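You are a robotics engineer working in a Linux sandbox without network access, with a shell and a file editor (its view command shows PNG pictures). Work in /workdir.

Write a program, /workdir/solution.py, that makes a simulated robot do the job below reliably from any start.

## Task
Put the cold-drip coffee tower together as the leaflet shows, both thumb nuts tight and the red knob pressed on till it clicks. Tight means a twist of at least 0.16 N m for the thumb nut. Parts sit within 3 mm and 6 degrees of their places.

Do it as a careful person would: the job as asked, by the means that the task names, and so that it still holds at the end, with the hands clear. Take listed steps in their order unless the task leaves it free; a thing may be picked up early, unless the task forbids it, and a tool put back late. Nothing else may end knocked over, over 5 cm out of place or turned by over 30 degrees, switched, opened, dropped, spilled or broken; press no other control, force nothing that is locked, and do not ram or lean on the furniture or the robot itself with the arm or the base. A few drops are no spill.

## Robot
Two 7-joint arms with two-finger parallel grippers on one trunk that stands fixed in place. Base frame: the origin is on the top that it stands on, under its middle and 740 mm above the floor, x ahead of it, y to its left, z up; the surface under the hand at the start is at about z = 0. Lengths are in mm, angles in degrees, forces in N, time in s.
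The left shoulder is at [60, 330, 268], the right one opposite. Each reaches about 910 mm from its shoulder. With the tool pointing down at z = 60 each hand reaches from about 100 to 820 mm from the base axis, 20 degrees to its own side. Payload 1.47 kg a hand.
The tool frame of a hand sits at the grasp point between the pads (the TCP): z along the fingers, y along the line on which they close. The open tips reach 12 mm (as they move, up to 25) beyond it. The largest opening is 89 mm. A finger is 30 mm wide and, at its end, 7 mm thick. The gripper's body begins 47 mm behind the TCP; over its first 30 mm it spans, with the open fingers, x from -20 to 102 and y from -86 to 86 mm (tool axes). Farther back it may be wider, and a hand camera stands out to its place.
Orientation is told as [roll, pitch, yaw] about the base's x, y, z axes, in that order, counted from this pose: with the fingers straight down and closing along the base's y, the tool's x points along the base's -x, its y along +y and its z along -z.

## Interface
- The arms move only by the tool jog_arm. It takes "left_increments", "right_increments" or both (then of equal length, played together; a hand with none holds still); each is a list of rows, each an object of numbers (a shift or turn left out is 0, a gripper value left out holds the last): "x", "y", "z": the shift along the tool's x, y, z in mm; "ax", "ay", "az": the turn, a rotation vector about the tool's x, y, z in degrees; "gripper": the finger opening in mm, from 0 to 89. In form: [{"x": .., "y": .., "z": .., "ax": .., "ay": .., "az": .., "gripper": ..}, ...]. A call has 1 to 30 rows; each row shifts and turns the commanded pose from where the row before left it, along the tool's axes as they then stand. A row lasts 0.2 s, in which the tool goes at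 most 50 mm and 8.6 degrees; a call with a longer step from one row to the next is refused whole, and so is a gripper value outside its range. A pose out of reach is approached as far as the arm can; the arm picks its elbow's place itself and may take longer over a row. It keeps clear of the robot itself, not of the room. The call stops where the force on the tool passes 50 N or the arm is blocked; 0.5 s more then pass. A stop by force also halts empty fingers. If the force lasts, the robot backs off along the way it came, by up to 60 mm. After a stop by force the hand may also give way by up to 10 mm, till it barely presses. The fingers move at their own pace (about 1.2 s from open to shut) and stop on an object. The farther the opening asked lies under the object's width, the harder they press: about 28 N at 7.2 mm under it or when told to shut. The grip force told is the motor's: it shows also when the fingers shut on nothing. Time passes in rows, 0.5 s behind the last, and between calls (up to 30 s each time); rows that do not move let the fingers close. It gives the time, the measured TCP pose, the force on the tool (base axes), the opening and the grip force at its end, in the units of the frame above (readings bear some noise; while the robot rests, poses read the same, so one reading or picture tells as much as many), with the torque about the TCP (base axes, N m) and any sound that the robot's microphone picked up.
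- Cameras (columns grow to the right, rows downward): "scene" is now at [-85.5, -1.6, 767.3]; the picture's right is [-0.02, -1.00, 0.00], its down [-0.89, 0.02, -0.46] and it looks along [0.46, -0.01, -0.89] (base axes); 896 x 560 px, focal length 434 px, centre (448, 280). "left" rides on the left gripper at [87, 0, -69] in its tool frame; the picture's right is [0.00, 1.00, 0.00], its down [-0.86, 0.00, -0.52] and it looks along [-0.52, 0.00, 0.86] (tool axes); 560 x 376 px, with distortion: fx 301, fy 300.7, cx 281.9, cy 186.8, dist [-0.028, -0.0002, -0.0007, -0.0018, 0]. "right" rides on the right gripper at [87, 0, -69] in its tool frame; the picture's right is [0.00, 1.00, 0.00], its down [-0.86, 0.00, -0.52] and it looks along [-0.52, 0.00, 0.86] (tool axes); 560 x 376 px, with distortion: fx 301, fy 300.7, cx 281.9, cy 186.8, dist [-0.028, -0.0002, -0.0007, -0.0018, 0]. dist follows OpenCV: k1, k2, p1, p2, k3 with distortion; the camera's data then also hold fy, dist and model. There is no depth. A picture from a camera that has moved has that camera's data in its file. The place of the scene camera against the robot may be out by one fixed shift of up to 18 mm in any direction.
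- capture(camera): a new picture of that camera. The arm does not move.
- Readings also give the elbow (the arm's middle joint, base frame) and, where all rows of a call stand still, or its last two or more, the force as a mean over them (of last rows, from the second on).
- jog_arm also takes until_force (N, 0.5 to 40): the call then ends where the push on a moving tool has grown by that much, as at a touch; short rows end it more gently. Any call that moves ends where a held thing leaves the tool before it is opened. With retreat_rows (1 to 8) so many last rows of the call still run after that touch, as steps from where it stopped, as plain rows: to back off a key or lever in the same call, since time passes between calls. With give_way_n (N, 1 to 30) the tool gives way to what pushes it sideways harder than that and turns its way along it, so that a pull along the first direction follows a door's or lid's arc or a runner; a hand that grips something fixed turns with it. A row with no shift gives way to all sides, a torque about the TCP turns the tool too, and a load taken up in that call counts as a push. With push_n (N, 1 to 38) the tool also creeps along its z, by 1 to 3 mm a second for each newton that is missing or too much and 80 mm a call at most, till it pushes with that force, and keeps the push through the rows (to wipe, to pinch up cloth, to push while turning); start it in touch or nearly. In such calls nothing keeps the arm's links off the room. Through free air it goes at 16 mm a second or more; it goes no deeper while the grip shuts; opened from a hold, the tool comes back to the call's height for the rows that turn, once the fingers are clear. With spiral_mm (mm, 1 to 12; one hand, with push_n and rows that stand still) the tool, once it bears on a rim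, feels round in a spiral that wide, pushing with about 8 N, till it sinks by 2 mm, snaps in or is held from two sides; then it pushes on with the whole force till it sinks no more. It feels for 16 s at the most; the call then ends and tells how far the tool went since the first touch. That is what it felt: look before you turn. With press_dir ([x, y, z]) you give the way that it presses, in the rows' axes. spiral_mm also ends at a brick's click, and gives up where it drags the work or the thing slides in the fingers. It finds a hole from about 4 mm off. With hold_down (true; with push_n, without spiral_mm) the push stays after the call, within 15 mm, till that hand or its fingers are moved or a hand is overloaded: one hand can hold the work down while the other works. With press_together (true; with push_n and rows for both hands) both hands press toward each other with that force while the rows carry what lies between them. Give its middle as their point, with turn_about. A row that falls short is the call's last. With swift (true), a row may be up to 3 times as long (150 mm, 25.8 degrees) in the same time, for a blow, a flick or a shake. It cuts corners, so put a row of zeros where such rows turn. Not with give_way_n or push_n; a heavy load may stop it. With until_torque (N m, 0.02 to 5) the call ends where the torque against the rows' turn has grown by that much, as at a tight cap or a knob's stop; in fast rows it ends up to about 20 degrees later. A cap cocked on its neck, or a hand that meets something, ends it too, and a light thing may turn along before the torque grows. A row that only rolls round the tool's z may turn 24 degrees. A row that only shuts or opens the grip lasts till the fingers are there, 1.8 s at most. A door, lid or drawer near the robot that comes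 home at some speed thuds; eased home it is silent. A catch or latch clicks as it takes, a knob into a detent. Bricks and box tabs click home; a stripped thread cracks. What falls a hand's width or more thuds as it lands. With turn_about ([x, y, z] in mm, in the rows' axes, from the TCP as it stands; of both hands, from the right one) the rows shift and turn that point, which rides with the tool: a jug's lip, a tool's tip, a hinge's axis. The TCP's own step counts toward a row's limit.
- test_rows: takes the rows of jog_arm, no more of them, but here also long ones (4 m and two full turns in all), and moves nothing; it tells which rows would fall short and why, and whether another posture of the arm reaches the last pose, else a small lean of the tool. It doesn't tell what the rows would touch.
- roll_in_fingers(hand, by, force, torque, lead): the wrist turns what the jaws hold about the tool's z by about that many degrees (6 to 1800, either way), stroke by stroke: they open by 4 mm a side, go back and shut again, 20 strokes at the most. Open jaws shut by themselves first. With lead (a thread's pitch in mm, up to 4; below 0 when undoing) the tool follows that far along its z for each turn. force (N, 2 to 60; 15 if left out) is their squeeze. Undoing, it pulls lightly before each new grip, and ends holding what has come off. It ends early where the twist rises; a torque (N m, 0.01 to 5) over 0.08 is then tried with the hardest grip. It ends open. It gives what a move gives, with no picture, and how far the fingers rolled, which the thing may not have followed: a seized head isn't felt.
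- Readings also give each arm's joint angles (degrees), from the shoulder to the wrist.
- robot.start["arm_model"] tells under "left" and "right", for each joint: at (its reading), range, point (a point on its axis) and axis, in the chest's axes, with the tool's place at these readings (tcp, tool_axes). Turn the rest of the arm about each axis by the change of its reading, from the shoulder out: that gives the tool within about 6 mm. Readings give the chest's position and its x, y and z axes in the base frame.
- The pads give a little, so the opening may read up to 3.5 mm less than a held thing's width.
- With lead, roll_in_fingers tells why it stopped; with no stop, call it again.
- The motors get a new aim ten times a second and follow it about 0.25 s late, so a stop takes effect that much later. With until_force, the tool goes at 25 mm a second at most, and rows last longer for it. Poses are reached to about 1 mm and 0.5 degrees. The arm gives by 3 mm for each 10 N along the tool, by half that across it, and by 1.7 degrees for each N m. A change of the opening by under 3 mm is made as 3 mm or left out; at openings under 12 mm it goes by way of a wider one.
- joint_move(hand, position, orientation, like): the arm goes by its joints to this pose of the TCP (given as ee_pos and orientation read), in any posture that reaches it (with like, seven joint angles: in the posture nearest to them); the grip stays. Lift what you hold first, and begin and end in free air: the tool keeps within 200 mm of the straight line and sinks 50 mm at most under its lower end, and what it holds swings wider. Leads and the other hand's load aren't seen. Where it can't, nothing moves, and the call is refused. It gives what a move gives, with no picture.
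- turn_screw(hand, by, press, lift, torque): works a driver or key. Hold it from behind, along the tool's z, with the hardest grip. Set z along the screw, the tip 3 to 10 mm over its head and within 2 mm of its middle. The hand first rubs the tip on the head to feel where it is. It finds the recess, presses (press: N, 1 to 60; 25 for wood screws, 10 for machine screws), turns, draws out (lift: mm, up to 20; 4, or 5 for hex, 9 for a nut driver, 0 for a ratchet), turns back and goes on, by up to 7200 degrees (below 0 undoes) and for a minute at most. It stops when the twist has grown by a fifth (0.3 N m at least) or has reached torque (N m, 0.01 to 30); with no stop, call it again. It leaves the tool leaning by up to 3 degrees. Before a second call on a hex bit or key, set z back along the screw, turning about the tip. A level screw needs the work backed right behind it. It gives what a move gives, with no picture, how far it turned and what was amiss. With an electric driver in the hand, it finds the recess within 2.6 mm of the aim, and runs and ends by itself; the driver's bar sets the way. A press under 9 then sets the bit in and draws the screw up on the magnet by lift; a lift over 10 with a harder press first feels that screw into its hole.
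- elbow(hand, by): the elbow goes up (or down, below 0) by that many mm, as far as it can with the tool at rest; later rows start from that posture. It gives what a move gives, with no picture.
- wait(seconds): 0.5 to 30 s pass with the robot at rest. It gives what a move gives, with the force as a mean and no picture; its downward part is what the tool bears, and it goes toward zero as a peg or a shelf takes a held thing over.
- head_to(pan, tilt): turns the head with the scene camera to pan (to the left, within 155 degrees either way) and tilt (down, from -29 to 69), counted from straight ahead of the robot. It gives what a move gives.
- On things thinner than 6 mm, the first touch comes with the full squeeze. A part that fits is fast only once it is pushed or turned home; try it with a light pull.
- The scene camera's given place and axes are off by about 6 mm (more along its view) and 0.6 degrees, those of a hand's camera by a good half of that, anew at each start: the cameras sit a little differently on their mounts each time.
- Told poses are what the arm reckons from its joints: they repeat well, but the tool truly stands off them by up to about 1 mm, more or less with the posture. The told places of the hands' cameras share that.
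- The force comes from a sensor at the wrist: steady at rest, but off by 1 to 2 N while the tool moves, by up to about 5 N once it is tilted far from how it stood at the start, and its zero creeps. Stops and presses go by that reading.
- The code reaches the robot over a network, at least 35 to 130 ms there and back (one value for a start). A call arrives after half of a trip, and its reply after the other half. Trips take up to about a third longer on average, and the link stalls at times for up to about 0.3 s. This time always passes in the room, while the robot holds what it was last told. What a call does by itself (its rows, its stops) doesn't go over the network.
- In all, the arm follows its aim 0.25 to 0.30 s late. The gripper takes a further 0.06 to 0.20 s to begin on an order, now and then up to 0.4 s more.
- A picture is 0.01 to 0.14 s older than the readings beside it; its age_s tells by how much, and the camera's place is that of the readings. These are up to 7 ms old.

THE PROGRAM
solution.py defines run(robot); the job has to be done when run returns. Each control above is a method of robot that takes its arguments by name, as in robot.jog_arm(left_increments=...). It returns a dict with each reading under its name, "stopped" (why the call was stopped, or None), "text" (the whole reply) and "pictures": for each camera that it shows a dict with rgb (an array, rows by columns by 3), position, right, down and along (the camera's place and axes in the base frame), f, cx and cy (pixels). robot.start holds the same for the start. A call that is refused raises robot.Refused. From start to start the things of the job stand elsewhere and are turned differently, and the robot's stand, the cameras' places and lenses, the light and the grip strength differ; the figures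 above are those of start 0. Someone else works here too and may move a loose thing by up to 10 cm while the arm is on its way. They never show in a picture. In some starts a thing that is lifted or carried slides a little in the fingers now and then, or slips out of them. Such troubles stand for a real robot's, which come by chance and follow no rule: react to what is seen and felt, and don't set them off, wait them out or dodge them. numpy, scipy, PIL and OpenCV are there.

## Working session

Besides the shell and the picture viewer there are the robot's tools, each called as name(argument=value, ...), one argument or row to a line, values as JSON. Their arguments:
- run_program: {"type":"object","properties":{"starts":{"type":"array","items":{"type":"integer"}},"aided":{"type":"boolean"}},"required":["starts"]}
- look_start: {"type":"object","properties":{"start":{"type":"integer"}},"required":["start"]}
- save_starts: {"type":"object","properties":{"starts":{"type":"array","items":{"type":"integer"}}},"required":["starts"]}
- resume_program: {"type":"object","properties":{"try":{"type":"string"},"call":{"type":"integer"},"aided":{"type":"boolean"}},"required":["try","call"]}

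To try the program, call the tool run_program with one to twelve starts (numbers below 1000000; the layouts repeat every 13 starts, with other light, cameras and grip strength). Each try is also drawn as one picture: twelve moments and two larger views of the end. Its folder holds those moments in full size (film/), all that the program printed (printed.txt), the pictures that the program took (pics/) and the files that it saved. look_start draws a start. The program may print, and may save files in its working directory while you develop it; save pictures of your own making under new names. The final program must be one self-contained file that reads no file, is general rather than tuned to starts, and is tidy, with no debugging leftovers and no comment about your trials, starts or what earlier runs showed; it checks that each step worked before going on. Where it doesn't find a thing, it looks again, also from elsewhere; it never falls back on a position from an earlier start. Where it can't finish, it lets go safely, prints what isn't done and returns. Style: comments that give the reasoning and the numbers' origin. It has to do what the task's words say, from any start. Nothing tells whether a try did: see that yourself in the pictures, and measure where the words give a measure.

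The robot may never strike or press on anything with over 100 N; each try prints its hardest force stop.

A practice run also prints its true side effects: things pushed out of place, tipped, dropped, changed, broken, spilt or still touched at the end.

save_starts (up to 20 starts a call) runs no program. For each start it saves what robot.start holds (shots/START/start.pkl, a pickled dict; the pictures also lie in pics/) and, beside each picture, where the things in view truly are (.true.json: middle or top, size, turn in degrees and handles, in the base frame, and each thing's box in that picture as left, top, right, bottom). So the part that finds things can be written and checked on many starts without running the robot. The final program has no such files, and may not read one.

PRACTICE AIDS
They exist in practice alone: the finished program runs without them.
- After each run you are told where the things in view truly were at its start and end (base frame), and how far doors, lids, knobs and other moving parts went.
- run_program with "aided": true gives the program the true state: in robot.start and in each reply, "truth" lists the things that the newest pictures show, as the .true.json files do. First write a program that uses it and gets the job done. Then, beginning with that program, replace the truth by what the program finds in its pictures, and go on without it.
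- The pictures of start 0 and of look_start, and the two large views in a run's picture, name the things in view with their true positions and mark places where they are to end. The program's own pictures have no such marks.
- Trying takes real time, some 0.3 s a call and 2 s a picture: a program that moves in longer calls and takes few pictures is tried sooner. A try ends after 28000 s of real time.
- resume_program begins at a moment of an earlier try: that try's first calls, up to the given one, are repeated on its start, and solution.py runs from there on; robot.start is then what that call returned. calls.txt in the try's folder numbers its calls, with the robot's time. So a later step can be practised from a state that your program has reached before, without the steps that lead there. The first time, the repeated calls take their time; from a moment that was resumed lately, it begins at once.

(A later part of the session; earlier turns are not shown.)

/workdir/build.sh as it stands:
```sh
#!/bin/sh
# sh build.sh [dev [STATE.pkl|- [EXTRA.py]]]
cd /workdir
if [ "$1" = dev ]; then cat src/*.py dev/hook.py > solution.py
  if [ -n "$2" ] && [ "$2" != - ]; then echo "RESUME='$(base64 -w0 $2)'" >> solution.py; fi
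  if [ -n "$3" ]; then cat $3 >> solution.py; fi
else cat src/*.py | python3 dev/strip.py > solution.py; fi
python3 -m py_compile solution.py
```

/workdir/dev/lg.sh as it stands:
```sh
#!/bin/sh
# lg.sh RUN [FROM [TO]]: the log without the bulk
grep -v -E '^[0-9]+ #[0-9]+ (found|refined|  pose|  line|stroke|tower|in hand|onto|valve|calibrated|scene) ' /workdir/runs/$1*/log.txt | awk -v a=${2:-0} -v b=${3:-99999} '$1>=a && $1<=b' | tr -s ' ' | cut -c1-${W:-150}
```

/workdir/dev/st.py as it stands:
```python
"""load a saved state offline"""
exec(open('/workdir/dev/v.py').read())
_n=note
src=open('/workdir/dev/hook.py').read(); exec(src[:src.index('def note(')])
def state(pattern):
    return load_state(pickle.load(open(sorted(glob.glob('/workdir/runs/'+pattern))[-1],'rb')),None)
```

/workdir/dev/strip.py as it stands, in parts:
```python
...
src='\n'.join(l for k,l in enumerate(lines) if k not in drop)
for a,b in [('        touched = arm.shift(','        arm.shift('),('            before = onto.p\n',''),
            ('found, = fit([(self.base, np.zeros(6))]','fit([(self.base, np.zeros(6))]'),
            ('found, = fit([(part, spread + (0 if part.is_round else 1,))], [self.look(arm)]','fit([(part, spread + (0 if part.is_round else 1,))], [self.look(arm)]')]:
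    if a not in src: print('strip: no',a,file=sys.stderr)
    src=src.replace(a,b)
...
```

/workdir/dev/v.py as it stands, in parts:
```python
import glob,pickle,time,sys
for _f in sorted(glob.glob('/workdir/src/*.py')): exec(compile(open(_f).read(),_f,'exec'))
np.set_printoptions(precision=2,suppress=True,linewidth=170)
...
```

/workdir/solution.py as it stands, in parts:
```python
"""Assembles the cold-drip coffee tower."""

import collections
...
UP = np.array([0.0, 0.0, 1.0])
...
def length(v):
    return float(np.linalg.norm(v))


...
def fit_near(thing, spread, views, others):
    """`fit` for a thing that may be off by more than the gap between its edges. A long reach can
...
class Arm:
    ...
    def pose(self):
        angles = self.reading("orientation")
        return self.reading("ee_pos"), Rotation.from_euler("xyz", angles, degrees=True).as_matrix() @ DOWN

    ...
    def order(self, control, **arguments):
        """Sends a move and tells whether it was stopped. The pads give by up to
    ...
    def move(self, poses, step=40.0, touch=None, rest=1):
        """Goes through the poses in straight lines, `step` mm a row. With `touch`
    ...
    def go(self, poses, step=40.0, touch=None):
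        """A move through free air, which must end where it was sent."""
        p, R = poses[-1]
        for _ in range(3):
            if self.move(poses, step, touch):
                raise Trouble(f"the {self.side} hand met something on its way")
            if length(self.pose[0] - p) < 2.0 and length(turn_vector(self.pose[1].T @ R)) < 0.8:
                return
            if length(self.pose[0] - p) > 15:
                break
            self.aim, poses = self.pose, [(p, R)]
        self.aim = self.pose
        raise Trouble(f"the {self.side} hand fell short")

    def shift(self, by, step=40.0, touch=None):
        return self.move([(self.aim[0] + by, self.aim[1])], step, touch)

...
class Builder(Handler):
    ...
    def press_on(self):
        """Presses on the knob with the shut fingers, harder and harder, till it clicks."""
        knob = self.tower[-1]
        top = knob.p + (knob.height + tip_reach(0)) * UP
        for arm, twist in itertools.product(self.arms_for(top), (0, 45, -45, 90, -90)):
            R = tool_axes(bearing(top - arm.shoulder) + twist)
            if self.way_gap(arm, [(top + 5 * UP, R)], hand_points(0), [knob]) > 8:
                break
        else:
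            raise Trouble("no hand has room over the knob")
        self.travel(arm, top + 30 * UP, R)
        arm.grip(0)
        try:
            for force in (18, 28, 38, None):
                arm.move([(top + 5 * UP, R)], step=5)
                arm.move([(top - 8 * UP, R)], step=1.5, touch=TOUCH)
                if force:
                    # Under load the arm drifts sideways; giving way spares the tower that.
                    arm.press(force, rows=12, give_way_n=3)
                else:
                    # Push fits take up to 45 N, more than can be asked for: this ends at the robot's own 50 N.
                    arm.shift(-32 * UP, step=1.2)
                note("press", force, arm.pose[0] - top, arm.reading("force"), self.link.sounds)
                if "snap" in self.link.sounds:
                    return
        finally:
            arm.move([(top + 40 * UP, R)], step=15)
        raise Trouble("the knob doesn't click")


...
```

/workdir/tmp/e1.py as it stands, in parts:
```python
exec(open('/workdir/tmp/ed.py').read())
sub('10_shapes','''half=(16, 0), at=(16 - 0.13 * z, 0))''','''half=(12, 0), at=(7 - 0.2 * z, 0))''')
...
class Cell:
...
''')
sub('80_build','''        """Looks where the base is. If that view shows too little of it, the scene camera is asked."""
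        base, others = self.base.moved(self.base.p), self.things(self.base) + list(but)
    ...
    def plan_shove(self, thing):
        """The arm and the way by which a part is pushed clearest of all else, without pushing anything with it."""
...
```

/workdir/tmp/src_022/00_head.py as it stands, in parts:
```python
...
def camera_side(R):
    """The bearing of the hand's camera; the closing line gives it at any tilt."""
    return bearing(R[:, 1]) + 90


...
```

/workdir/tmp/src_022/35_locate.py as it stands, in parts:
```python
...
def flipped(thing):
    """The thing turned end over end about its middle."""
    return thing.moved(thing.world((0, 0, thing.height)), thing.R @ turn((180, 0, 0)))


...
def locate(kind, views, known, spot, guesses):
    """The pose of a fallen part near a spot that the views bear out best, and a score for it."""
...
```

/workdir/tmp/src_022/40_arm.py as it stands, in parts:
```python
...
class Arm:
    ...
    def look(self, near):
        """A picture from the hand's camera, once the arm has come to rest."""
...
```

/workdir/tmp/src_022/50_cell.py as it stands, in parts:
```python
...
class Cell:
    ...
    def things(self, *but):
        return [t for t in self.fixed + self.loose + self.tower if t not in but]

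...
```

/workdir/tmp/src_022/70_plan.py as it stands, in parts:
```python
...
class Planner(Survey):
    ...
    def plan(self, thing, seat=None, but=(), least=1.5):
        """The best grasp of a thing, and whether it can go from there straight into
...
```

```bash
cd /workdir; cat > tmp/ed.py <<'E'
def sub(f,a,b,n=1):
    f='/workdir/src/'+f+('' if f.endswith('.py') else '.py')
    s=open(f).read(); assert s.count(a)==n,(f,a,s.count(a)); open(f,'w').write(s.replace(a,b))
E
cat > tmp/t4.py <<'E'
exec(open('/workdir/dev/st.py').read())
j=state('022_start224/state_06t5*')
j.loose=[t for t in j.loose if t.kind!='beech']
for r in (range(130,135),range(142,147),range(158,163),range(184,189)):
    views=[look('022_start224',i).view for i in r]
    t0=time.time(); s,p=locate('beech',views,j.things(),np.array([523,-44,20.]),[]); print(s,p.middle,p.lean,time.time()-t0)
if p.lean>90: p=flipped(p)
j.loose.append(p)
t0=time.time(); print(j.plan(p,least=0.0),time.time()-t0)
t0=time.time(); arm,way=j.plan_shove(p); print(arm.side,way[0][0],way[-1][0],camera_side(way[0][1]),way[0][1][:,2],time.time()-t0)
j=state('022_start224/state_04t2*')
views=[look('022_start224',i).view for i in range(59,63)]
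s,p=locate('filter',views,[t for t in j.things() if t.kind!='filter'],np.array([309,1,20.]),[]); print(s,p.middle,p.lean)
E
python3 tmp/e1.py && sh build.sh dev && python3 tmp/t4.py
```

```text
0.7471672 [522.75 -43.95  17.33] 25.562645936496654 13.676287412643433
0.69320035 [522.88 -43.82  17.19] 25.568669872158146 13.753411293029785
0.73839724 [522.66 -43.71  16.9 ] 25.065813266283307 11.975907564163208
0.8985871 [523.1  -40.02  18.3 ] 26.070966084465283 14.330716848373413
None 7.756218910217285
left [580.79  46.65  32.97] [543.29 -18.3   32.97] 200.0 [-0.4  -0.14 -0.91] 4.238883018493652
0.6245982 [309.01   0.62  37.42] 0.28241418694490655
```

```bash
cd /workdir; ls runs/022_start224/state_06*; sh build.sh dev runs/022_start224/state_06t2*
```

```text
runs/022_start224/state_06_call433.pkl
runs/022_start224/state_06t1_call447.pkl
runs/022_start224/state_06t2_call537.pkl
runs/022_start224/state_06t3_call582.pkl
runs/022_start224/state_06t4_call704.pkl
runs/022_start224/state_06t5_call753.pkl
```

resume_program(
  try="022_start224",
  call=537,
  aided=true,
)

```text
start 224: the program ran to its end; ended at 1761 s after 405 calls; force stops 0; side effects: none; picture: runs/023_start224/film.png
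truly, at the start (base frame, mm): tower base middle [500.0, 71.0, 109.0], turned 55.0 degrees; glass carafe middle [317.0, 186.0, 31.0], turned -153.0 degrees; drip funnel middle [625.0, -135.0, 9.0], turned 82.0 degrees; walnut shelf middle [265.0, -24.0, 5.0], turned -3.0 degrees; grounds cylinder middle [151.0, 60.0, 29.0], turned -113.0 degrees; stemmed filter middle [278.0, -247.0, 36.0], turned 18.0 degrees; spreader dish middle [257.0, 96.0, 8.0], turned 149.0 degrees; beech shelf middle [492.0, -144.0, 5.0], turned -161.0 degrees; water tank middle [777.0, 20.0, 39.0], turned 75.0 degrees; drip valve middle [714.0, 137.0, 60.0], turned -5.0 degrees; tank lid middle [715.0, -79.0, 8.0], turned 116.0 degrees; thumb nut middle [631.0, 6.0, 9.0], turned -94.0 degrees; thumb nut middle [294.0, -113.0, 9.0], turned -120.0 degrees; valve knob middle [618.0, -78.0, 8.0], turned 83.0 degrees; leaflet middle [431.0, 357.0, 133.0], turned -3.0 degrees; draining holder middle [675.0, 140.0, 16.0], turned -5.0 degrees
truly, at the end (base frame, mm): tower base middle [501.0, 71.0, 109.0], turned 55.0 degrees; glass carafe middle [501.0, 70.0, 47.0], turned 146.0 degrees; drip funnel middle [501.0, 71.0, 80.0], turned 121.0 degrees; walnut shelf middle [501.0, 71.0, 123.0], turned 55.0 degrees; grounds cylinder middle [502.0, 71.0, 127.0], turned -153.0 degrees; spreader dish middle [503.0, 72.0, 158.0], turned 118.0 degrees; beech shelf middle [501.0, 72.0, 201.0], turned -125.0 degrees; water tank middle [501.0, 71.0, 225.0], turned 69.0 degrees; drip valve middle [501.0, 70.0, 232.0], turned -15.0 degrees; tank lid middle [501.0, 70.0, 265.0], turned 136.0 degrees; thumb nut middle [468.0, 23.0, 215.0], turned -115.0 degrees; thumb nut middle [535.0, 118.0, 215.0],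 turned -89.0 degrees; valve knob middle [501.0, 70.0, 284.0], turned 103.0 degrees; draining holder middle [675.0, 140.0, 16.0], turned -5.0 degrees; leaflet middle [431.0, 357.0, 133.0], turned -3.0 degrees
At the nut: the fingers didn't close on the nut.
Not parked: the right hand fell short.
done 13
```

```bash
cd /workdir; sh dev/lg.sh 023_start224 | grep -v -E ' (down|hover|held|check|place|eased) ' | head -50; tail -8 runs/023_start224/wire.txt | cut -c1-420
```

```text
994 #-1 STEP 6 0
994 #-1 shove beech right [573.61 36.59 31.66] [536.11 -28.36 31.66] 80.00 [ 0.07 0.42 -0.91]
1036 #-1 STEP 6 0
1071 #3 located beech [ 485.4 -109.13 20. ] 4 0.8050074 [524.51 -71.86 5.2 ] 0.17
1071 #3 plan beech right [ 0. 40. 58. 17.3 78. ] 9.13 True
1136 #9 STEP 7 0
1136 #9 plan nut left [ 0. 0. 24. 330. 44.] 8.81 True
1301 #16 pull -0.04 True 121.03 [ 0.1 0.6 -0.5] -0.18
1304 #16 pulled [-0.8 3.3 0.5] 0.21
1308 #17 nut 0.31 0.34 [-56.96 -0.06 205.8 ]
1308 #17 STEP 8 0
1308 #17 plan nut left [ 0. 0. 24. 300. 44.] 9.57 True
1328 #19 TROUBLE the fingers didn't close on the nut []
1328 #19 STEP 8 1
1333 #20 base 0.65
1351 #26 plan nut left [ 0. 0. 24. 290. 44.] 9.79 True
1506 #33 pull 0.05 True 135.22 [ 2.1 -0.1 0.5] -0.17
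1510 #33 pulled [0.8 0.5 0.3] 0.12
1514 #34 nut 0.70 0.15 [ 58.55 -0.3 205.91]
1514 #34 STEP 9 0
1514 #34 plan tank left [ 15. 0. 56. 340. 76.] 8.20 True
1574 #40 STEP 10 0
1574 #40 plan valve left [ 0. 0. 8. 340. 28.] 8.68 True
1630 #46 STEP 11 0
1630 #46 plan lid right [ 0. 0. 56. 20. 76.] 8.58 True
1692 #52 STEP 12 0
1692 #52 plan knob right [ 0. 0. 20. 20. 40.] 8.99 True
1752 #58 press 18 [ 0.26 0.36 -0.12] [-1.8 -2. 17.7] []
1758 #58 press 28 [ 0.16 0.06 -1.32] [-0.6 -1.3 28. ] ['snap']
1761 #58 END cpu 124.07
jog_arm {'right_increments': 6} -> t: 1746.8 | left_ee_pos: [290.0, 330.0, 539.7] | left_orientation: [-0.1, -0.1, 180.0] | left_force: [1.0, -0.2, 0.0] | left_wrist_torque: [0.06, 0.15, 0.0] | left_grip_width: 20.0 | left_gripper_force: 0.1 | left_joint angles: [0.2, -30.4, -0.1, 90.2, -0.1, 120.3, 0.1] | left_elbow: [-43.0, 329.9, 547.1] | right_ee_pos: [501.3, 70.6, 323.1] | right_orientation: [0.1, 0.0, -137.9] |
jog_arm {'until_force': 4.0, 'right_increments': 10} -> t: 1749.0 | left_ee_pos: [290.0, 330.0, 539.7] | left_orientation: [-0.1, -0.1, 180.0] | left_force: [0.5, -0.2, 0.0] | left_wrist_torque: [0.06, 0.08, 0.01] | left_grip_width: 20.0 | left_gripper_force: 0.0 | left_joint angles: [0.2, -30.4, -0.1, 90.2, -0.1, 120.3, 0.1] | left_elbow: [-43.0, 329.9, 547.1] | right_ee_pos: [501.8, 71.2, 318.1] | right_orientation
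jog_arm {'push_n': 18, 'press_dir': [0.0, -0.0017453283658983088, 0.9999984769132877], 'give_way_n': 3, 'right_increments': 12} -> t: 1752.1 | left_ee_pos: [289.8, 330.0, 539.9] | left_orientation: [-0.1, -0.1, 180.0] | left_force: [0.7, -0.3, -0.1] | left_mean force: [0.75, -0.08, -0.11] | left_wrist_torque: [0.08, 0.1, 0.01] | left_grip_width: 20.0 | left_gripper_force: 0.1 | left_joint angles: [0.2, -30.4, -0.1, 9
jog_arm {'right_increments': 3} -> t: 1753.3 | left_ee_pos: [289.9, 330.0, 539.8] | left_orientation: [-0.1, -0.1, 180.0] | left_force: [0.9, 0.0, 0.1] | left_wrist_torque: [0.04, 0.13, 0.01] | left_grip_width: 20.0 | left_gripper_force: 0.0 | left_joint angles: [0.2, -30.4, -0.1, 90.2, -0.1, 120.3, 0.1] | left_elbow: [-43.0, 329.9, 547.1] | right_ee_pos: [501.6, 71.2, 317.8] | right_orientation: [-0.1, -0.2, -137.5]
jog_arm {'until_force': 4.0, 'right_increments': 10} -> t: 1754.8 | left_ee_pos: [290.0, 330.0, 539.8] | left_orientation: [-0.1, -0.1, 180.0] | left_force: [0.8, 0.0, -0.1] | left_wrist_torque: [0.03, 0.12, 0.0] | left_grip_width: 20.0 | left_gripper_force: 0.1 | left_joint angles: [0.2, -30.4, -0.1, 90.2, -0.1, 120.3, 0.1] | left_elbow: [-43.0, 329.9, 547.1] | right_ee_pos: [501.5, 71.5, 318.1] | right_orientation:
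jog_arm {'push_n': 28, 'press_dir': [0.010471784116245792, 0.0, 0.999945169365512], 'give_way_n': 3, 'right_increments': 12} -> t: 1757.9 | left_ee_pos: [289.8, 330.0, 539.9] | left_orientation: [-0.1, 0.0, 180.0] | left_force: [0.5, -0.1, -0.4] | left_mean force: [0.74, -0.08, -0.09] | left_wrist_torque: [0.04, 0.08, 0.01] | left_grip_width: 20.0 | left_gripper_force: 0.0 | left_joint angles: [0.2, -30.4, -0.1, 90.2
jog_arm {'right_increments': 4} -> t: 1759.4 | left_ee_pos: [290.0, 330.0, 539.7] | left_orientation: [-0.1, -0.1, 180.0] | left_force: [0.6, -0.2, 0.0] | left_wrist_torque: [0.06, 0.1, 0.01] | left_grip_width: 20.0 | left_gripper_force: 0.1 | left_joint angles: [0.2, -30.4, -0.1, 90.2, -0.1, 120.3, 0.1] | left_elbow: [-43.0, 329.9, 547.1] | right_ee_pos: [500.4, 69.9, 336.0] | right_orientation: [-0.1, -1.6, -137.9]
jog_arm {'right_increments': 4} -> t: 1761.1 | left_ee_pos: [290.0, 330.0, 539.7] | left_orientation: [-0.1, -0.1, 180.0] | left_force: [0.6, -0.2, 0.1] | left_wrist_torque: [0.06, 0.1, 0.01] | left_grip_width: 20.0 | left_gripper_force: 0.2 | left_joint angles: [0.2, -30.4, -0.1, 90.2, -0.1, 120.3, 0.1] | left_elbow: [-43.0, 329.9, 547.1] | right_ee_pos: [501.5, 71.0, 386.1] | right_orientation: [-0.1, -1.5, -138.0]
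```

```bash
cd /workdir; tail -3 runs/023_start224/wire.txt | tr '|' '\n' | grep -v left_ | cut -c1-400; grep -h -E ' (pull|pulled) ' runs/022_start22[1367]/log.txt | tr -s ' ' | cut -c1-90; grep -h ' press ' runs/02[12]*/log.txt | grep snap | tr -s ' ' | cut -c1-90; grep -l 'Not parked' runs/*/printed.txt
```

```text
jog_arm {'push_n': 28, 'press_dir': [0.010471784116245792, 0.0, 0.999945169365512], 'give_way_n': 3, 'right_increments': 12} -> t: 1757.9 
 right_ee_pos: [501.6, 71.0, 316.5] 
 right_orientation: [-0.2, 0.3, -137.5] 
 right_force: [-0.6, -1.3, 28.0] 
 right_mean force: [-1.56, -1.99, 23.32] 
 right_wrist_torque: [0.01, 0.01, -0.02] 
 right_grip_width: 0.0 
 right_gripper_force: 22.1 
 right_joint angles: [40.0, 25.1, 3.1, 69.2, -1.1, 85.4, 0.3] 
 right_elbow: [190.0, -217.1, 510.7] 
 right joints allow a turn about the tool's z of: [180.0, -180.0] 
 chest position: [-0.1, 0.0, 268.1] 
 chest axes: [[1.0, 0.0, 0.0005], [0.0, 1.0, 0.0001], [-0.0005, -0.0001, 1.0]] 
 head pan, tilt: [0.0, 61.9] 
 heard: snap
jog_arm {'right_increments': 4} -> t: 1759.4 
 right_ee_pos: [500.4, 69.9, 336.0] 
 right_orientation: [-0.1, -1.6, -137.9] 
 right_force: [0.2, -0.4, 0.6] 
 right_wrist_torque: [0.07, 0.0, -0.01] 
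 right_grip_width: 0.0 
 right_gripper_force: 22.4 
 right_joint angles: [40.2, 28.3, 3.2, 60.8, -1.4, 92.6, 0.9] 
 right_elbow: [198.8, -208.1, 500.9] 
 right joints allow a turn about the tool's z of: [180.0, -180.0] 
 chest position: [0.0, 0.0, 268.1] 
 chest axes: [[1.0, 0.0, 0.0], [0.0, 1.0, 0.0], [0.0, 0.0, 1.0]] 
 head pan, tilt: [0.0, 61.9]
jog_arm {'right_increments': 4} -> t: 1761.1 
 right_ee_pos: [501.5, 71.0, 386.1] 
 right_orientation: [-0.1, -1.5, -138.0] 
 right_force: [0.0, -0.6, 0.3] 
 right_wrist_torque: [0.1, -0.02, 0.0] 
 right_grip_width: 0.0 
 right_gripper_force: 23.0 
 right_joint angles: [40.8, 36.2, 3.3, 39.2, -1.9, 106.1, 0.9] 
 right_elbow: [221.0, -187.1, 474.0] 
 right joints allow a turn about the tool's z of: [180.0, -180.0] 
 chest position: [0.0, 0.0, 268.1] 
 chest axes: [[1.0, 0.0, 0.0], [0.0, 1.0, 0.0], [0.0, 0.0, 1.0]] 
 head pan, tilt: [0.0, 61.9]
869 #86 pull 0.11 True 137.49 [0.6 1.3 1.2] -0.15
873 #86 pulled [1.2 0.3 1.4] 0.19
1035 #95 pull 0.00 True 136.88 [-0.4 -0.7 0.1] -0.09
1038 #95 pulled [ 1.2 2.5 -0.1] 0.31
773 #77 pull 0.04 True 126.13 [-0.1 -0.5 0.3] -0.14
776 #77 pulled [0.2 0.3 0.2] 0.08
926 #85 pull 0.03 True 135.73 [-0.6 0.4 0.2] -0.15
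929 #85 pulled [-3. -1.2 0.6] 0.09
1180 #124 pull 0.03 True 137.25 [ 0.6 -0.1 0.5] -0.04
1184 #124 pulled [0.5 0.6 0.4] 0.20
1394 #136 pull -0.05 True 131.71 [1.4 2.6 0.6] 0.00
1397 #136 pulled [ 0.6 -0.9 1.3] 0.26
849 #91 pull 0.01 True 134.00 [2.3 0.6 0.6] -0.19
852 #91 pulled [2.5 1.2 0.4] 0.26
1004 #99 pull 0.01 True 125.15 [0.7 0.3 0.6] -0.13
1007 #99 pulled [1. 0.1 0.6] 0.08
1518 #155 press 28 [ 0.24 -0.54 -1.4 ] [-2.9 3.1 28.1] ['snap']
1240 #121 press 38 [-0.36 0.28 -2.03] [-2. 0.4 37.9] ['snap']
1234 #113 press 28 [-0.15 0.26 -1.66] [-2.7 3. 27.8] ['snap']
1203 #117 press 38 [-0.1 -0.74 -2.18] [-2.8 -2.3 38.1] ['snap']
1529 #156 press 28 [-0.07 0.12 -2.09] [-2.5 -1.1 27.6] ['snap']
1577 #168 press 18 [ 0.47 0.99 -1.32] [-2.3 -2.3 18.9] ['snap']
1268 #120 press 18 [ 0.67 -1.13 -1.07] [-1. 3.1 18. ] ['snap']
1218 #114 press 28 [-0.45 -0.11 -2.2 ] [-3.2 -1.3 28.8] ['snap']
1638 #161 press 28 [-0.33 0.33 -0.8 ] [-2.8 -0.6 28.3] ['snap']
1290 #128 press 28 [-0.48 -0.32 -2.96] [-1.2 -0.7 28.2] ['snap']
1150 #114 press 28 [ 0.04 -0.42 -1.02] [-1.5 -2.7 26.9] ['snap']
1297 #127 press 18 [ 0.4 1.04 -1.41] [-3.5 -2.7 17.5] ['snap']
runs/019_start169/printed.txt
runs/023_start224/printed.txt
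```

```bash
cd /workdir; cat > tmp/e2.py <<'E'
exec(open('/workdir/tmp/ed.py').read())
sub('40_arm','''            if length(self.pose[0] - p) > 15:
                break
            self.aim, poses = self.pose, [(p, R)]
        self.aim = self.pose
''','''            # A press leaves the commanded pose deeper than the tracked one; free air shows by how much.
            self.aim, poses = self.pose, [(p, R)]
''')
sub('80_build','''            arm.move([(top + 40 * UP, R)], step=15)
''','''            arm.go([(top + 40 * UP, R)], step=15)
''')
sub('80_build','''                arm.move([(top + 5 * UP, R)], step=5)
''','''                arm.go([(top + 8 * UP, R)], step=5)
''')
sub('00_head','''"""Assembles the cold-drip coffee tower."""
''','''"""Assembles the cold-drip coffee tower in the leaflet's order.

The parts are known by colour and shape. The cameras are trued on the tower's
base; then each part is found on the table, gripped from a side that leaves
room, and lined up over its seat from a picture that shows both. It is lowered
by feel, and looked at once more. The nuts are turned till the wrist feels the
torque, and the knob is pressed till the microphone hears it snap.

Whenever a check fails, the hands are freed and the table is looked over again;
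a part that was moved or has fallen is found, stood up if need be, and taken anew.

Lengths are in mm, angles in degrees, places in the robot's base frame.
"""
''')
s=open('dev/strip.py').read()
a=s.index('for a,b in ['); b=s.index('    if a not in src')
s=s[:a]+"""for a,b in [('        touched = arm.shift(','        arm.shift('),('            before = onto.p\\n',''),
            ('found = fit_near(part, spread + (0 if part.is_round else 1,), [self.look(arm)]','fit_near(part, spread + (0 if part.is_round else 1,), [self.look(arm)]')]:
"""+s[b:]
open('dev/strip.py','w').write(s)
E
python3 tmp/e2.py; sh build.sh; awk 'length>125{print FILENAME": "FNR": "length}' solution.py; grep -n note solution.py | head; sh build.sh dev; rm -rf tmp/src_024; cp -r src tmp/src_024; df -h /workdir | tail -1
```

```text
solution.py: 1595: 126
/dev/vda        252G  5.5G   76G   7% /
```

run_program(
  starts=[225,227,244,245,246,247,248,249],
  aided=true,
)

```text
start 225: the program ran to its end; ended at 1585 s after 820 calls; force stops 6, the hardest at 91 N; side effects: none; picture: runs/024_start225/film.png
truly, at the start (base frame, mm): tower base middle [220.0, 86.0, 109.0], turned -6.0 degrees; glass carafe middle [299.0, 416.0, 31.0], turned -19.0 degrees; drip funnel middle [385.0, 87.0, 9.0], turned -88.0 degrees; walnut shelf middle [247.0, 260.0, 5.0], turned -86.0 degrees; grounds cylinder middle [248.0, -28.0, 29.0], turned -25.0 degrees; stemmed filter middle [406.0, 279.0, 36.0], turned -65.0 degrees; spreader dish middle [39.0, -117.0, 8.0], turned 175.0 degrees; beech shelf middle [194.0, -142.0, 5.0], turned -173.0 degrees; water tank middle [227.0, -116.0, 49.0], turned 71.0 degrees; drip valve middle [334.0, -170.0, 60.0], turned -90.0 degrees;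 tank lid middle [248.0, -238.0, 8.0], turned -175.0 degrees; thumb nut middle [402.0, -71.0, 9.0], turned 7.0 degrees; thumb nut middle [165.0, 252.0, 9.0], turned -124.0 degrees; valve knob middle [161.0, -23.0, 8.0], turned -106.0 degrees; draining holder middle [333.0, -130.0, 16.0], turned -90.0 degrees; leaflet middle [602.0, -50.0, 133.0], turned -82.0 degrees
truly, at the end (base frame, mm): tower base middle [200.0, 81.0, 109.0], turned -7.0 degrees; glass carafe middle [201.0, 81.0, 47.0], turned -81.0 degrees; drip funnel middle [202.0, 81.0, 80.0], turned -102.0 degrees; walnut shelf middle [201.0, 81.0, 123.0], turned -7.0 degrees; grounds cylinder middle [201.0, 81.0, 127.0], turned -18.0 degrees; spreader dish middle [39.0, -117.0, 8.0], turned 175.0 degrees; beech shelf middle [162.0, -155.0, 5.0], turned -175.0 degrees; water tank middle [193.0, -139.0, 49.0], turned 76.0 degrees; drip valve middle [295.0, -258.0, 60.0], turned -94.0 degrees; tank lid middle [236.0, -248.0, 8.0], turned 165.0 degrees; thumb nut middle [357.0, -173.0, 9.0], turned 55.0 degrees; thumb nut middle [165.0, 252.0, 9.0], turned -124.0 degrees; valve knob middle [161.0, -23.0, 8.0], turned -106.0 degrees
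At the funnel: the fingers didn't close on the funnel.
At the filter: the filter slipped out of the fingers.
At the filter: the hand met something on its way to the filter.
At the filter: the filter slipped out of the fingers.
At the filter: the left hand was stopped on its way.
At the filter: the left hand was stopped on its way.
At the filter: the filter is nowhere to be seen.
Not done: filter, dish, beech, nut, nut, tank, valve, lid, knob.

start 227: the program ran to its end; ended at 1293 s after 671 calls; force stops 0; side effects: none; picture: runs/024_start227/film.png
truly, at the start (base frame, mm): tower base middle [324.0, -57.0, 109.0], turned -90.0 degrees; glass carafe middle [148.0, 113.0, 31.0], turned 1.0 degrees; drip funnel middle [179.0, -4.0, 9.0], turned 138.0 degrees; walnut shelf middle [463.0, 201.0, 5.0], turned -104.0 degrees; grounds cylinder middle [427.0, 65.0, 29.0], turned -97.0 degrees; stemmed filter middle [295.0, 274.0, 36.0], turned -32.0 degrees; spreader dish middle [478.0, -41.0, 8.0], turned 97.0 degrees; beech shelf middle [302.0, -237.0, 5.0], turned -88.0 degrees; water tank middle [461.0, -186.0, 39.0], turned 159.0 degrees; drip valve middle [380.0, -271.0, 60.0], turned -89.0 degrees; tank lid middle [190.0, -352.0, 8.0], turned -164.0 degrees; thumb nut middle [347.0, -361.0, 9.0], turned -74.0 degrees; thumb nut middle [180.0, -227.0, 9.0], turned 125.0 degrees; valve knob middle [57.0, -76.0, 8.0], turned -73.0 degrees; draining holder middle [380.0, -231.0, 16.0], turned -89.0 degrees; leaflet middle [645.0, -101.0, 133.0], turned -83.0 degrees
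truly, at the end (base frame, mm): tower base middle [326.0, -59.0, 109.0], turned -92.0 degrees; glass carafe middle [325.0, -59.0, 47.0], turned 0.0 degrees; drip funnel middle [325.0, -58.0, 80.0], turned 126.0 degrees; walnut shelf middle [325.0, -58.0, 123.0], turned -92.0 degrees; grounds cylinder middle [325.0, -59.0, 127.0], turned -118.0 degrees; spreader dish middle [325.0, -60.0, 158.0], turned 105.0 degrees; beech shelf middle [326.0, -59.0, 201.0], turned -91.0 degrees; water tank middle [327.0, -59.0, 225.0], turned -171.0 degrees; drip valve middle [327.0, -58.0, 232.0], turned -50.0 degrees; tank lid middle [327.0, -59.0, 265.0], turned -95.0 degrees; thumb nut middle [327.0, -1.0, 215.0], turned -30.0 degrees; thumb nut middle [324.0, -117.0, 215.0], turned 94.0 degrees; valve knob middle [327.0, -58.0, 284.0], turned 28.0 degrees
The tower is built, both nuts are tight and the knob has clicked.

start 244: the program ran to its end; ended at 1712 s after 899 calls; force stops 0; side effects: none; picture: runs/024_start244/film.png
truly, at the start (base frame, mm): tower base middle [321.0, 93.0, 109.0], turned -86.0 degrees; glass carafe middle [323.0, 482.0, 31.0], turned -22.0 degrees; drip funnel middle [155.0, 105.0, 9.0], turned -149.0 degrees; walnut shelf middle [218.0, 290.0, 5.0], turned 120.0 degrees; grounds cylinder middle [451.0, 147.0, 29.0], turned 108.0 degrees; stemmed filter middle [48.0, 242.0, 36.0], turned 155.0 degrees; spreader dish middle [425.0, 309.0, 8.0], turned 102.0 degrees; beech shelf middle [249.0, -128.0, 5.0], turned -98.0 degrees; water tank middle [259.0, -85.0, 49.0], turned -33.0 degrees; drip valve middle [412.0, -135.0, 60.0], turned -102.0 degrees; tank lid middle [112.0, -92.0, 8.0], turned -116.0 degrees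; thumb nut middle [454.0, 75.0, 9.0], turned 53.0 degrees; thumb nut middle [412.0, -218.0, 9.0], turned -68.0 degrees; valve knob middle [207.0, 42.0, 8.0], turned -62.0 degrees; draining holder middle [421.0, -95.0, 16.0], turned -102.0 degrees; leaflet middle [658.0, 75.0, 133.0], turned -87.0 degrees
truly, at the end (base frame, mm): tower base middle [322.0, 93.0, 109.0], turned -86.0 degrees; glass carafe middle [322.0, 92.0, 47.0], turned 178.0 degrees; drip funnel middle [322.0, 93.0, 80.0], turned -151.0 degrees; walnut shelf middle [322.0, 93.0, 123.0], turned -86.0 degrees; grounds cylinder middle [323.0, 92.0, 127.0], turned 102.0 degrees; stemmed filter middle [324.0, 91.0, 138.0], turned -164.0 degrees; spreader dish middle [324.0, 92.0, 158.0], turned 62.0 degrees; beech shelf middle [322.0, 92.0, 201.0], turned -86.0 degrees; water tank middle [323.0, 92.0, 225.0], turned -13.0 degrees; drip valve middle [323.0, 92.0, 232.0], turned -72.0 degrees; tank lid middle [323.0, 91.0, 265.0], turned -95.0 degrees; thumb nut middle [326.0, 35.0, 215.0], turned 15.0 degrees; thumb nut middle [317.0, 151.0, 215.0], turned -37.0 degrees; valve knob middle [323.0, 92.0, 284.0], turned -62.0 degrees
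At the carafe: the fingers didn't close on the carafe.
At the walnut: the walnut slipped out of the fingers.
At the walnut: the walnut slipped out of the fingers.
The tower is built, both nuts are tight and the knob has clicked.

start 245: the program ran to its end; ended at 1791 s after 905 calls; force stops 0; side effects: none; picture: runs/024_start245/film.png
truly, at the start (base frame, mm): tower base middle [338.0, 185.0, 109.0], turned -10.0 degrees; glass carafe middle [197.0, 365.0, 31.0], turned 92.0 degrees; drip funnel middle [133.0, 83.0, 9.0], turned 35.0 degrees; walnut shelf middle [462.0, 403.0, 5.0], turned 174.0 degrees; grounds cylinder middle [195.0, 274.0, 29.0], turned -172.0 degrees; stemmed filter middle [373.0, 302.0, 36.0], turned 96.0 degrees; spreader dish middle [57.0, 173.0, 8.0], turned -71.0 degrees; beech shelf middle [225.0, -14.0, 5.0], turned -97.0 degrees; water tank middle [125.0, -157.0, 39.0], turned 83.0 degrees; drip valve middle [387.0, -66.0, 60.0], turned -99.0 degrees; tank lid middle [209.0, -148.0, 8.0], turned -4.0 degrees; thumb nut middle [313.0, 30.0, 9.0], turned -103.0 degrees; thumb nut middle [353.0, -158.0, 9.0], turned -19.0 degrees; valve knob middle [397.0, -121.0, 8.0], turned 153.0 degrees; draining holder middle [393.0, -26.0, 16.0], turned -99.0 degrees; leaflet middle [652.0, 15.0, 133.0], turned -100.0 degrees
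truly, at the end (base frame, mm): tower base middle [338.0, 185.0, 109.0], turned -11.0 degrees; glass carafe middle [338.0, 185.0, 47.0], turned 0.0 degrees; drip funnel middle [338.0, 185.0, 80.0], turned -55.0 degrees; walnut shelf middle [338.0, 185.0, 123.0], turned 169.0 degrees; grounds cylinder middle [339.0, 185.0, 127.0], turned 9.0 degrees; stemmed filter middle [340.0, 185.0, 138.0], turned 77.0 degrees; spreader dish middle [340.0, 186.0, 158.0], turned -146.0 degrees; beech shelf middle [338.0, 185.0, 201.0], turned 170.0 degrees; water tank middle [337.0, 186.0, 225.0], turned 132.0 degrees; drip valve middle [337.0, 186.0, 232.0], turned -79.0 degrees; tank lid middle [337.0, 185.0, 265.0], turned 8.0 degrees; thumb nut middle [395.0, 174.0, 215.0], turned -113.0 degrees; thumb nut middle [281.0, 195.0, 215.0], turned 1.0 degrees; valve knob middle [337.0, 186.0, 284.0], turned 141.0 degrees
At the carafe: the carafe slipped out of the fingers.
The tower is built, both nuts are tight and the knob has clicked.

start 246: the program ran to its end; ended at 1570 s after 770 calls; force stops 0; side effects: none; picture: runs/024_start246/film.png
truly, at the start (base frame, mm): tower base middle [310.0, 3.0, 109.0], turned 152.0 degrees; glass carafe middle [143.0, 216.0, 31.0], turned 101.0 degrees; drip funnel middle [239.0, -221.0, 9.0], turned 37.0 degrees; walnut shelf middle [467.0, 147.0, 5.0], turned 91.0 degrees; grounds cylinder middle [353.0, 301.0, 29.0], turned -95.0 degrees; stemmed filter middle [240.0, 201.0, 36.0], turned 149.0 degrees; spreader dish middle [330.0, 206.0, 8.0], turned -160.0 degrees; beech shelf middle [319.0, -185.0, 5.0], turned -90.0 degrees; water tank middle [157.0, 37.0, 39.0], turned 80.0 degrees; drip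 valve middle [450.0, -252.0, 60.0], turned -71.0 degrees; tank lid middle [131.0, -67.0, 8.0], turned 48.0 degrees; thumb nut middle [458.0, -16.0, 9.0], turned 82.0 degrees; thumb nut middle [481.0, 33.0, 9.0], turned -140.0 degrees; valve knob middle [191.0, -300.0, 8.0], turned -88.0 degrees; draining holder middle [437.0, -214.0, 16.0], turned -71.0 degrees; leaflet middle [630.0, 30.0, 133.0], turned -95.0 degrees
truly, at the end (base frame, mm): tower base middle [310.0, 3.0, 109.0], turned 153.0 degrees; glass carafe middle [310.0, 4.0, 47.0], turned -20.0 degrees; drip funnel middle [310.0, 4.0, 80.0], turned 132.0 degrees; walnut shelf middle [311.0, 3.0, 123.0], turned 153.0 degrees; grounds cylinder middle [311.0, 3.0, 127.0], turned -134.0 degrees; stemmed filter middle [312.0, 2.0, 138.0], turned 140.0 degrees; spreader dish middle [312.0, 2.0, 158.0], turned 170.0 degrees; beech shelf middle [310.0, 3.0, 201.0], turned -28.0 degrees; water tank middle [311.0, 3.0, 225.0], turned 80.0 degrees; drip valve middle [311.0, 3.0, 232.0], turned -31.0 degrees; tank lid middle [311.0, 3.0, 265.0], turned 65.0 degrees; thumb nut middle [361.0, -24.0, 215.0], turned 60.0 degrees; thumb nut middle [258.0, 30.0, 215.0], turned -160.0 degrees; valve knob middle [311.0, 3.0, 284.0], turned -19.0 degrees
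At the lid: the lid slipped out of the fingers.
The tower is built, both nuts are tight and the knob has clicked.

start 247: the program ran to its end; ended at 1284 s after 656 calls; force stops 0; side effects: none; picture: runs/024_start247/film.png
truly, at the start (base frame, mm): tower base middle [350.0, 20.0, 109.0], turned -1.0 degrees; glass carafe middle [299.0, 352.0, 31.0], turned 104.0 degrees; drip funnel middle [331.0, -119.0, 9.0], turned -163.0 degrees; walnut shelf middle [419.0, 277.0, 5.0], turned -105.0 degrees; grounds cylinder middle [365.0, 130.0, 29.0], turned -6.0 degrees; stemmed filter middle [88.0, 128.0, 36.0], turned -76.0 degrees; spreader dish middle [197.0, -19.0, 8.0], turned -46.0 degrees; beech shelf middle [294.0, -271.0, 5.0], turned -128.0 degrees; water tank middle [200.0, -283.0, 39.0], turned -125.0 degrees; drip valve middle [416.0, -207.0, 60.0], turned -115.0 degrees; tank lid middle [171.0, -132.0, 8.0], turned 64.0 degrees; thumb nut middle [152.0, 199.0, 9.0], turned 23.0 degrees; thumb nut middle [527.0, -265.0, 9.0], turned -122.0 degrees; valve knob middle [275.0, 144.0, 8.0], turned -122.0 degrees; leaflet middle [655.0, 76.0, 133.0], turned -100.0 degrees; draining holder middle [433.0, -171.0, 16.0], turned -115.0 degrees
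truly, at the end (base frame, mm): tower base middle [350.0, 20.0, 109.0], turned -1.0 degrees; glass carafe middle [350.0, 21.0, 47.0], turned 124.0 degrees; drip funnel middle [350.0, 20.0, 80.0], turned 107.0 degrees; walnut shelf middle [350.0, 20.0, 123.0], turned 179.0 degrees; grounds cylinder middle [350.0, 20.0, 127.0], turned -17.0 degrees; stemmed filter middle [351.0, 20.0, 138.0], turned -45.0 degrees; spreader dish middle [351.0, 20.0, 158.0], turned -66.0 degrees; beech shelf middle [350.0, 20.0, 201.0], turned 179.0 degrees; water tank middle [351.0, 21.0, 225.0], turned -95.0 degrees; drip valve middle [351.0, 21.0, 232.0], turned -85.0 degrees; tank lid middle [351.0, 21.0, 265.0], turned -26.0 degrees; thumb nut middle [292.0, 21.0, 215.0], turned 4.0 degrees; thumb nut middle [408.0, 19.0, 215.0], turned -103.0 degrees; valve knob middle [351.0, 21.0, 284.0], turned -142.0 degrees
The tower is built, both nuts are tight and the knob has clicked.

start 248: the program ran to its end; ended at 1271 s after 682 calls; force stops 0; side effects: none; picture: runs/024_start248/film.png
truly, at the start (base frame, mm): tower base middle [331.0, -3.0, 109.0], turned -89.0 degrees; glass carafe middle [375.0, 135.0, 31.0], turned -95.0 degrees; drip funnel middle [470.0, 74.0, 9.0], turned 78.0 degrees; walnut shelf middle [300.0, 274.0, 5.0], turned 107.0 degrees; grounds cylinder middle [462.0, 240.0, 29.0], turned -66.0 degrees; spreader dish middle [213.0, 51.0, 8.0], turned 176.0 degrees; beech shelf middle [312.0, -369.0, 5.0], turned -144.0 degrees; water tank middle [473.0, -104.0, 39.0], turned -95.0 degrees; drip valve middle [386.0, -242.0, 60.0], turned -88.0 degrees; tank lid middle [165.0, -120.0, 8.0], turned 94.0 degrees; thumb nut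 middle [90.0, 225.0, 9.0], turned 78.0 degrees; thumb nut middle [218.0, 126.0, 9.0], turned 28.0 degrees; valve knob middle [58.0, -201.0, 8.0], turned 75.0 degrees; draining holder middle [385.0, -202.0, 16.0], turned -88.0 degrees; leaflet middle [659.0, 18.0, 133.0], turned -79.0 degrees
truly, at the end (base frame, mm): tower base middle [332.0, -3.0, 109.0], turned -89.0 degrees; glass carafe middle [332.0, -2.0, 47.0], turned -94.0 degrees; drip funnel middle [333.0, -1.0, 80.0], turned 98.0 degrees; walnut shelf middle [332.0, -3.0, 123.0], turned 91.0 degrees; grounds cylinder middle [333.0, -3.0, 127.0], turned -106.0 degrees; spreader dish middle [333.0, -4.0, 158.0], turned 156.0 degrees; beech shelf middle [332.0, -3.0, 201.0], turned -89.0 degrees; water tank middle [333.0, -2.0, 225.0], turned -75.0 degrees; drip valve middle [333.0, -1.0, 232.0], turned -57.0 degrees; tank lid middle [333.0, -1.0, 265.0], turned 83.0 degrees; thumb nut middle [331.0, 55.0, 215.0], turned 88.0 degrees; thumb nut middle [333.0, -61.0, 215.0], turned -12.0 degrees; valve knob middle [333.0, -1.0, 284.0], turned 94.0 degrees
The tower is built, both nuts are tight and the knob has clicked.

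start 249: the program ran to its end; ended at 1766 s after 913 calls; force stops 0; side effects: none; picture: runs/024_start249/film.png
truly, at the start (base frame, mm): tower base middle [290.0, -49.0, 109.0], turned -78.0 degrees; glass carafe middle [382.0, 110.0, 31.0], turned 47.0 degrees; drip funnel middle [350.0, 250.0, 9.0], turned -114.0 degrees; walnut shelf middle [517.0, 233.0, 5.0], turned 141.0 degrees; grounds cylinder middle [155.0, 163.0, 29.0], turned 25.0 degrees; stemmed filter middle [235.0, 158.0, 36.0], turned -159.0 degrees; spreader dish middle [77.0, -85.0, 8.0], turned 74.0 degrees; beech shelf middle [288.0, -239.0, 5.0], turned -101.0 degrees; water tank middle [239.0, -224.0, 39.0], turned 38.0 degrees; drip valve middle [382.0, -288.0, 60.0], turned -89.0 degrees; tank lid middle [126.0, -209.0, 8.0], turned 131.0 degrees; thumb nut middle [436.0, -104.0, 9.0], turned -25.0 degrees; thumb nut middle [235.0, -370.0, 9.0], turned -43.0 degrees; valve knob middle [428.0, -153.0, 8.0], turned -4.0 degrees; leaflet middle [619.0, -145.0, 133.0], turned -85.0 degrees; draining holder middle [381.0, -248.0, 16.0], turned -89.0 degrees
truly, at the end (base frame, mm): tower base middle [289.0, -48.0, 109.0], turned -80.0 degrees; glass carafe middle [289.0, -47.0, 47.0], turned -9.0 degrees; drip funnel middle [290.0, -47.0, 80.0], turned -106.0 degrees; walnut shelf middle [289.0, -48.0, 123.0], turned 100.0 degrees; grounds cylinder middle [289.0, -47.0, 127.0], turned 10.0 degrees; stemmed filter middle [289.0, -47.0, 138.0], turned 168.0 degrees; spreader dish middle [289.0, -47.0, 158.0], turned 67.0 degrees; beech shelf middle [289.0, -48.0, 201.0], turned -80.0 degrees; water tank middle [289.0, -48.0, 225.0], turned 26.0 degrees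; drip valve middle [289.0, -48.0, 232.0], turned -49.0 degrees; tank lid middle [289.0, -47.0, 265.0], turned 132.0 degrees; thumb nut middle [299.0, -105.0, 215.0], turned -145.0 degrees; thumb nut middle [279.0, 9.0, 215.0], turned -10.0 degrees; valve knob middle [289.0, -48.0, 284.0], turned 17.0 degrees
At the carafe: the carafe slipped out of the fingers.
At the nut: the nut slipped out of the fingers.
The tower is built, both nuts are tight and the knob has clicked.
```

```bash
cd /workdir; sh dev/lg.sh 024_start225 | grep -v -E ' (down|hover|held|check|place|eased) ' | cut -c1-140; grep -n -i -E 'stopped|blocked|passed' runs/024_start225/wire.txt | awk -F'|' '{print substr($1,1,170) "..." $NF}' | grep -v until_force | cut -c1-330 | head -12
```

```text
216 #31 STEP 0 0
216 #31 plan carafe left [ 0. 0. 45. 20. 65.] 9.17 True
292 #37 STEP 1 0
292 #37 plan funnel right [ 0. 0. 48. 50. 68.] 9.43 True
331 #39 TROUBLE the fingers didn't close on the funnel []
331 #39 STEP 1 1
338 #40 base 0.72
371 #47 plan funnel right [ 0. 0. 48. 50. 68.] 9.61 True
440 #53 STEP 2 0
440 #53 plan walnut left [-15. 0. 58. 274.16 78. ] 8.19 False
474 #56 rest [ 400. -330. 0.] [-14.71 0. 58. 50. 78. ] 7.15 -14.71
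499 #57 STEP 2 0
499 #57 plan walnut right [ 0. 0. 58. 50.11 78. ] 9.04 True
572 #63 STEP 3 0
572 #63 plan cylinder left [ 0. 0. 42. 300. 62.] 9.90 True
640 #69 STEP 4 0
640 #69 plan filter left [ 0. 0. 6. 350. 26.] 9.64 True
663 #72 TROUBLE the filter slipped out of the fingers ['thud']
663 #72 STEP 4 1
684 #76 located filter [403.83 279.69 20. ] 4 0.3251345 [499.89 153.09 37.38] 19.32
735 #80 located filter [499.89 153.09 37.38] 4 0.56880206 [503.57 145.59 47.23] 30.17
735 #80 plan filter right [-42. 0. 6. 160. 26.] 2.47 False
785 #82 TROUBLE the hand met something on its way to the filter []
785 #82 STEP 4 2
791 #83 base 0.73
874 #94 located filter [503.57 145.59 20. ] 4 0.5519482 [500.68 145.21 41.02] 30.17
874 #94 plan filter left [-42. 10. 6. 120. 26.] 4.72 False
923 #97 rest [400. 30. 0.] [-42.1 10. 6. 300. 26. ] 9.50 -42.10
928 #97 TROUBLE the filter slipped out of the fingers []
928 #97 STEP 4 3
977 #101 TROUBLE the left hand was stopped on its way []
977 #101 STEP 4 4
982 #102 base 0.74
1103 #117 TROUBLE the left hand was stopped on its way []
1103 #117 STEP 4 5
1107 #118 base 0.47
1161 #124 base anew 0.71 [216.2 85.21 -0.04] 175.23
1244 #136 located filter [452.72 79.23 20. ] 5 0.42100298 [428.87 89.28 29.55] 124.00
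1406 #155 located filter [313.11 155.84 33.21] 4 0.40655023 [348.1 54.18 127.42] 70.41
1450 #159 located filter [348.1 54.18 127.42] 4 0.39258057 [435.54 82.17 24.36] 77.82
1515 #162 located filter [779.72 496.05 36.11] 2 0.5855017 [806.7 381.08 30.77] 56.97
1585 #169 located valve [ 296.13 -241.53 20. ] 5 0.8059909 [ 294.97 -257.78 59.14] 8.65
1585 #169 TROUBLE the filter is nowhere to be seen []
1585 #169 END cpu 467.11
343:jog_arm {'left_increments': 4} -> t: 663.4 ... stopped in row 4 (left hand): the held thing left the tool; the commanded pose is now the measured one
457:joint_move {'hand': 'left', 'position': [474.492995682465, 79.58941752701878, 236.52376836365596], 'orientation': [-10.21795395413905, -30.0689879190448, -152.0565199... stopped (left hand): the held thing left the tool; the commanded pose is now the measured one
474:joint_move {'hand': 'right', 'position': [461.90723875729327, -5.187858087804329, 155.77994577126918], 'orientation': [-0.00016860553685207904, -14.999565480243916, 9... stopped (right hand): the force on the tool passed its limit at 66 N (the readings are from after the stop); the commanded pose is now the measured one
476:joint_move {'hand': 'right', 'position': [450.90356444197926, 164.10501075680855, 155.77354874313914], 'orientation': [-0.0001427048783977513, -14.999890790892966, -8... stopped (right hand): the held thing left the tool; the commanded pose is now the measured one
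481:joint_move {'hand': 'left', 'position': [484.38684602324486, -60.80107801583205, 210.12687218223385], 'orientation': [0.0006109798906427288, -14.999425371876344, 102.... stopped (left hand): the force on the tool passed its limit at 82 N (the readings are from after the stop); the commanded pose is now the measured one
486:joint_move {'hand': 'left', 'position': [406.2672978455603, 419.75076417766525, 399.5872458549632], 'orientation': [9.176217244660345, -3.497491645176638, -113.265115... stopped (left hand): the held thing left the tool; the commanded pose is now the measured one
553:joint_move {'hand': 'left', 'position': [370.9421167592848, 52.77446691203943, 154.7051284122672], 'orientation': [-0.003949748511854252, -15.009179017773263, 17.4197... stopped (left hand): the force on the tool passed its limit at 91 N (the readings are from after the stop); the commanded pose is now the measured one
554:joint_move {'hand': 'left', 'position': [471.8905822377321, -4.534721090361785, 154.71300602753337], 'orientation': [0.002398964713718993, -14.998513204010694, 102.41... stopped (left hand): the force on the tool passed its limit at 66 N (the readings are from after the stop); the commanded pose is now the measured one
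555:joint_move {'hand': 'left', 'position': [440.82555500941555, 164.34597147118012, 154.70350228344154], 'orientation': [0.004317113642824344, -15.00959335089625, -82.58... stopped (left hand): the force on the tool passed its limit at 59 N (the readings are from after the stop); the commanded pose is now the measured one
556:joint_move {'hand': 'left', 'position': [454.8178515567488, 394.79070995783786, 409.98111154644226], 'orientation': [-2.3186625748483363, 3.6801430320966113, -167.014... stopped (left hand): the held thing left the tool; the commanded pose is now the measured one
804:joint_move {'hand': 'left', 'position': [335.21840512620975, -164.9449392767113, 154.69785957544525], 'orientation': [0.00014966996293224716, -14.999785605760605, -11... stopped (left hand): the force on the tool passed its limit at 73 N (the readings are from after the stop); the commanded pose is now the measured one
```

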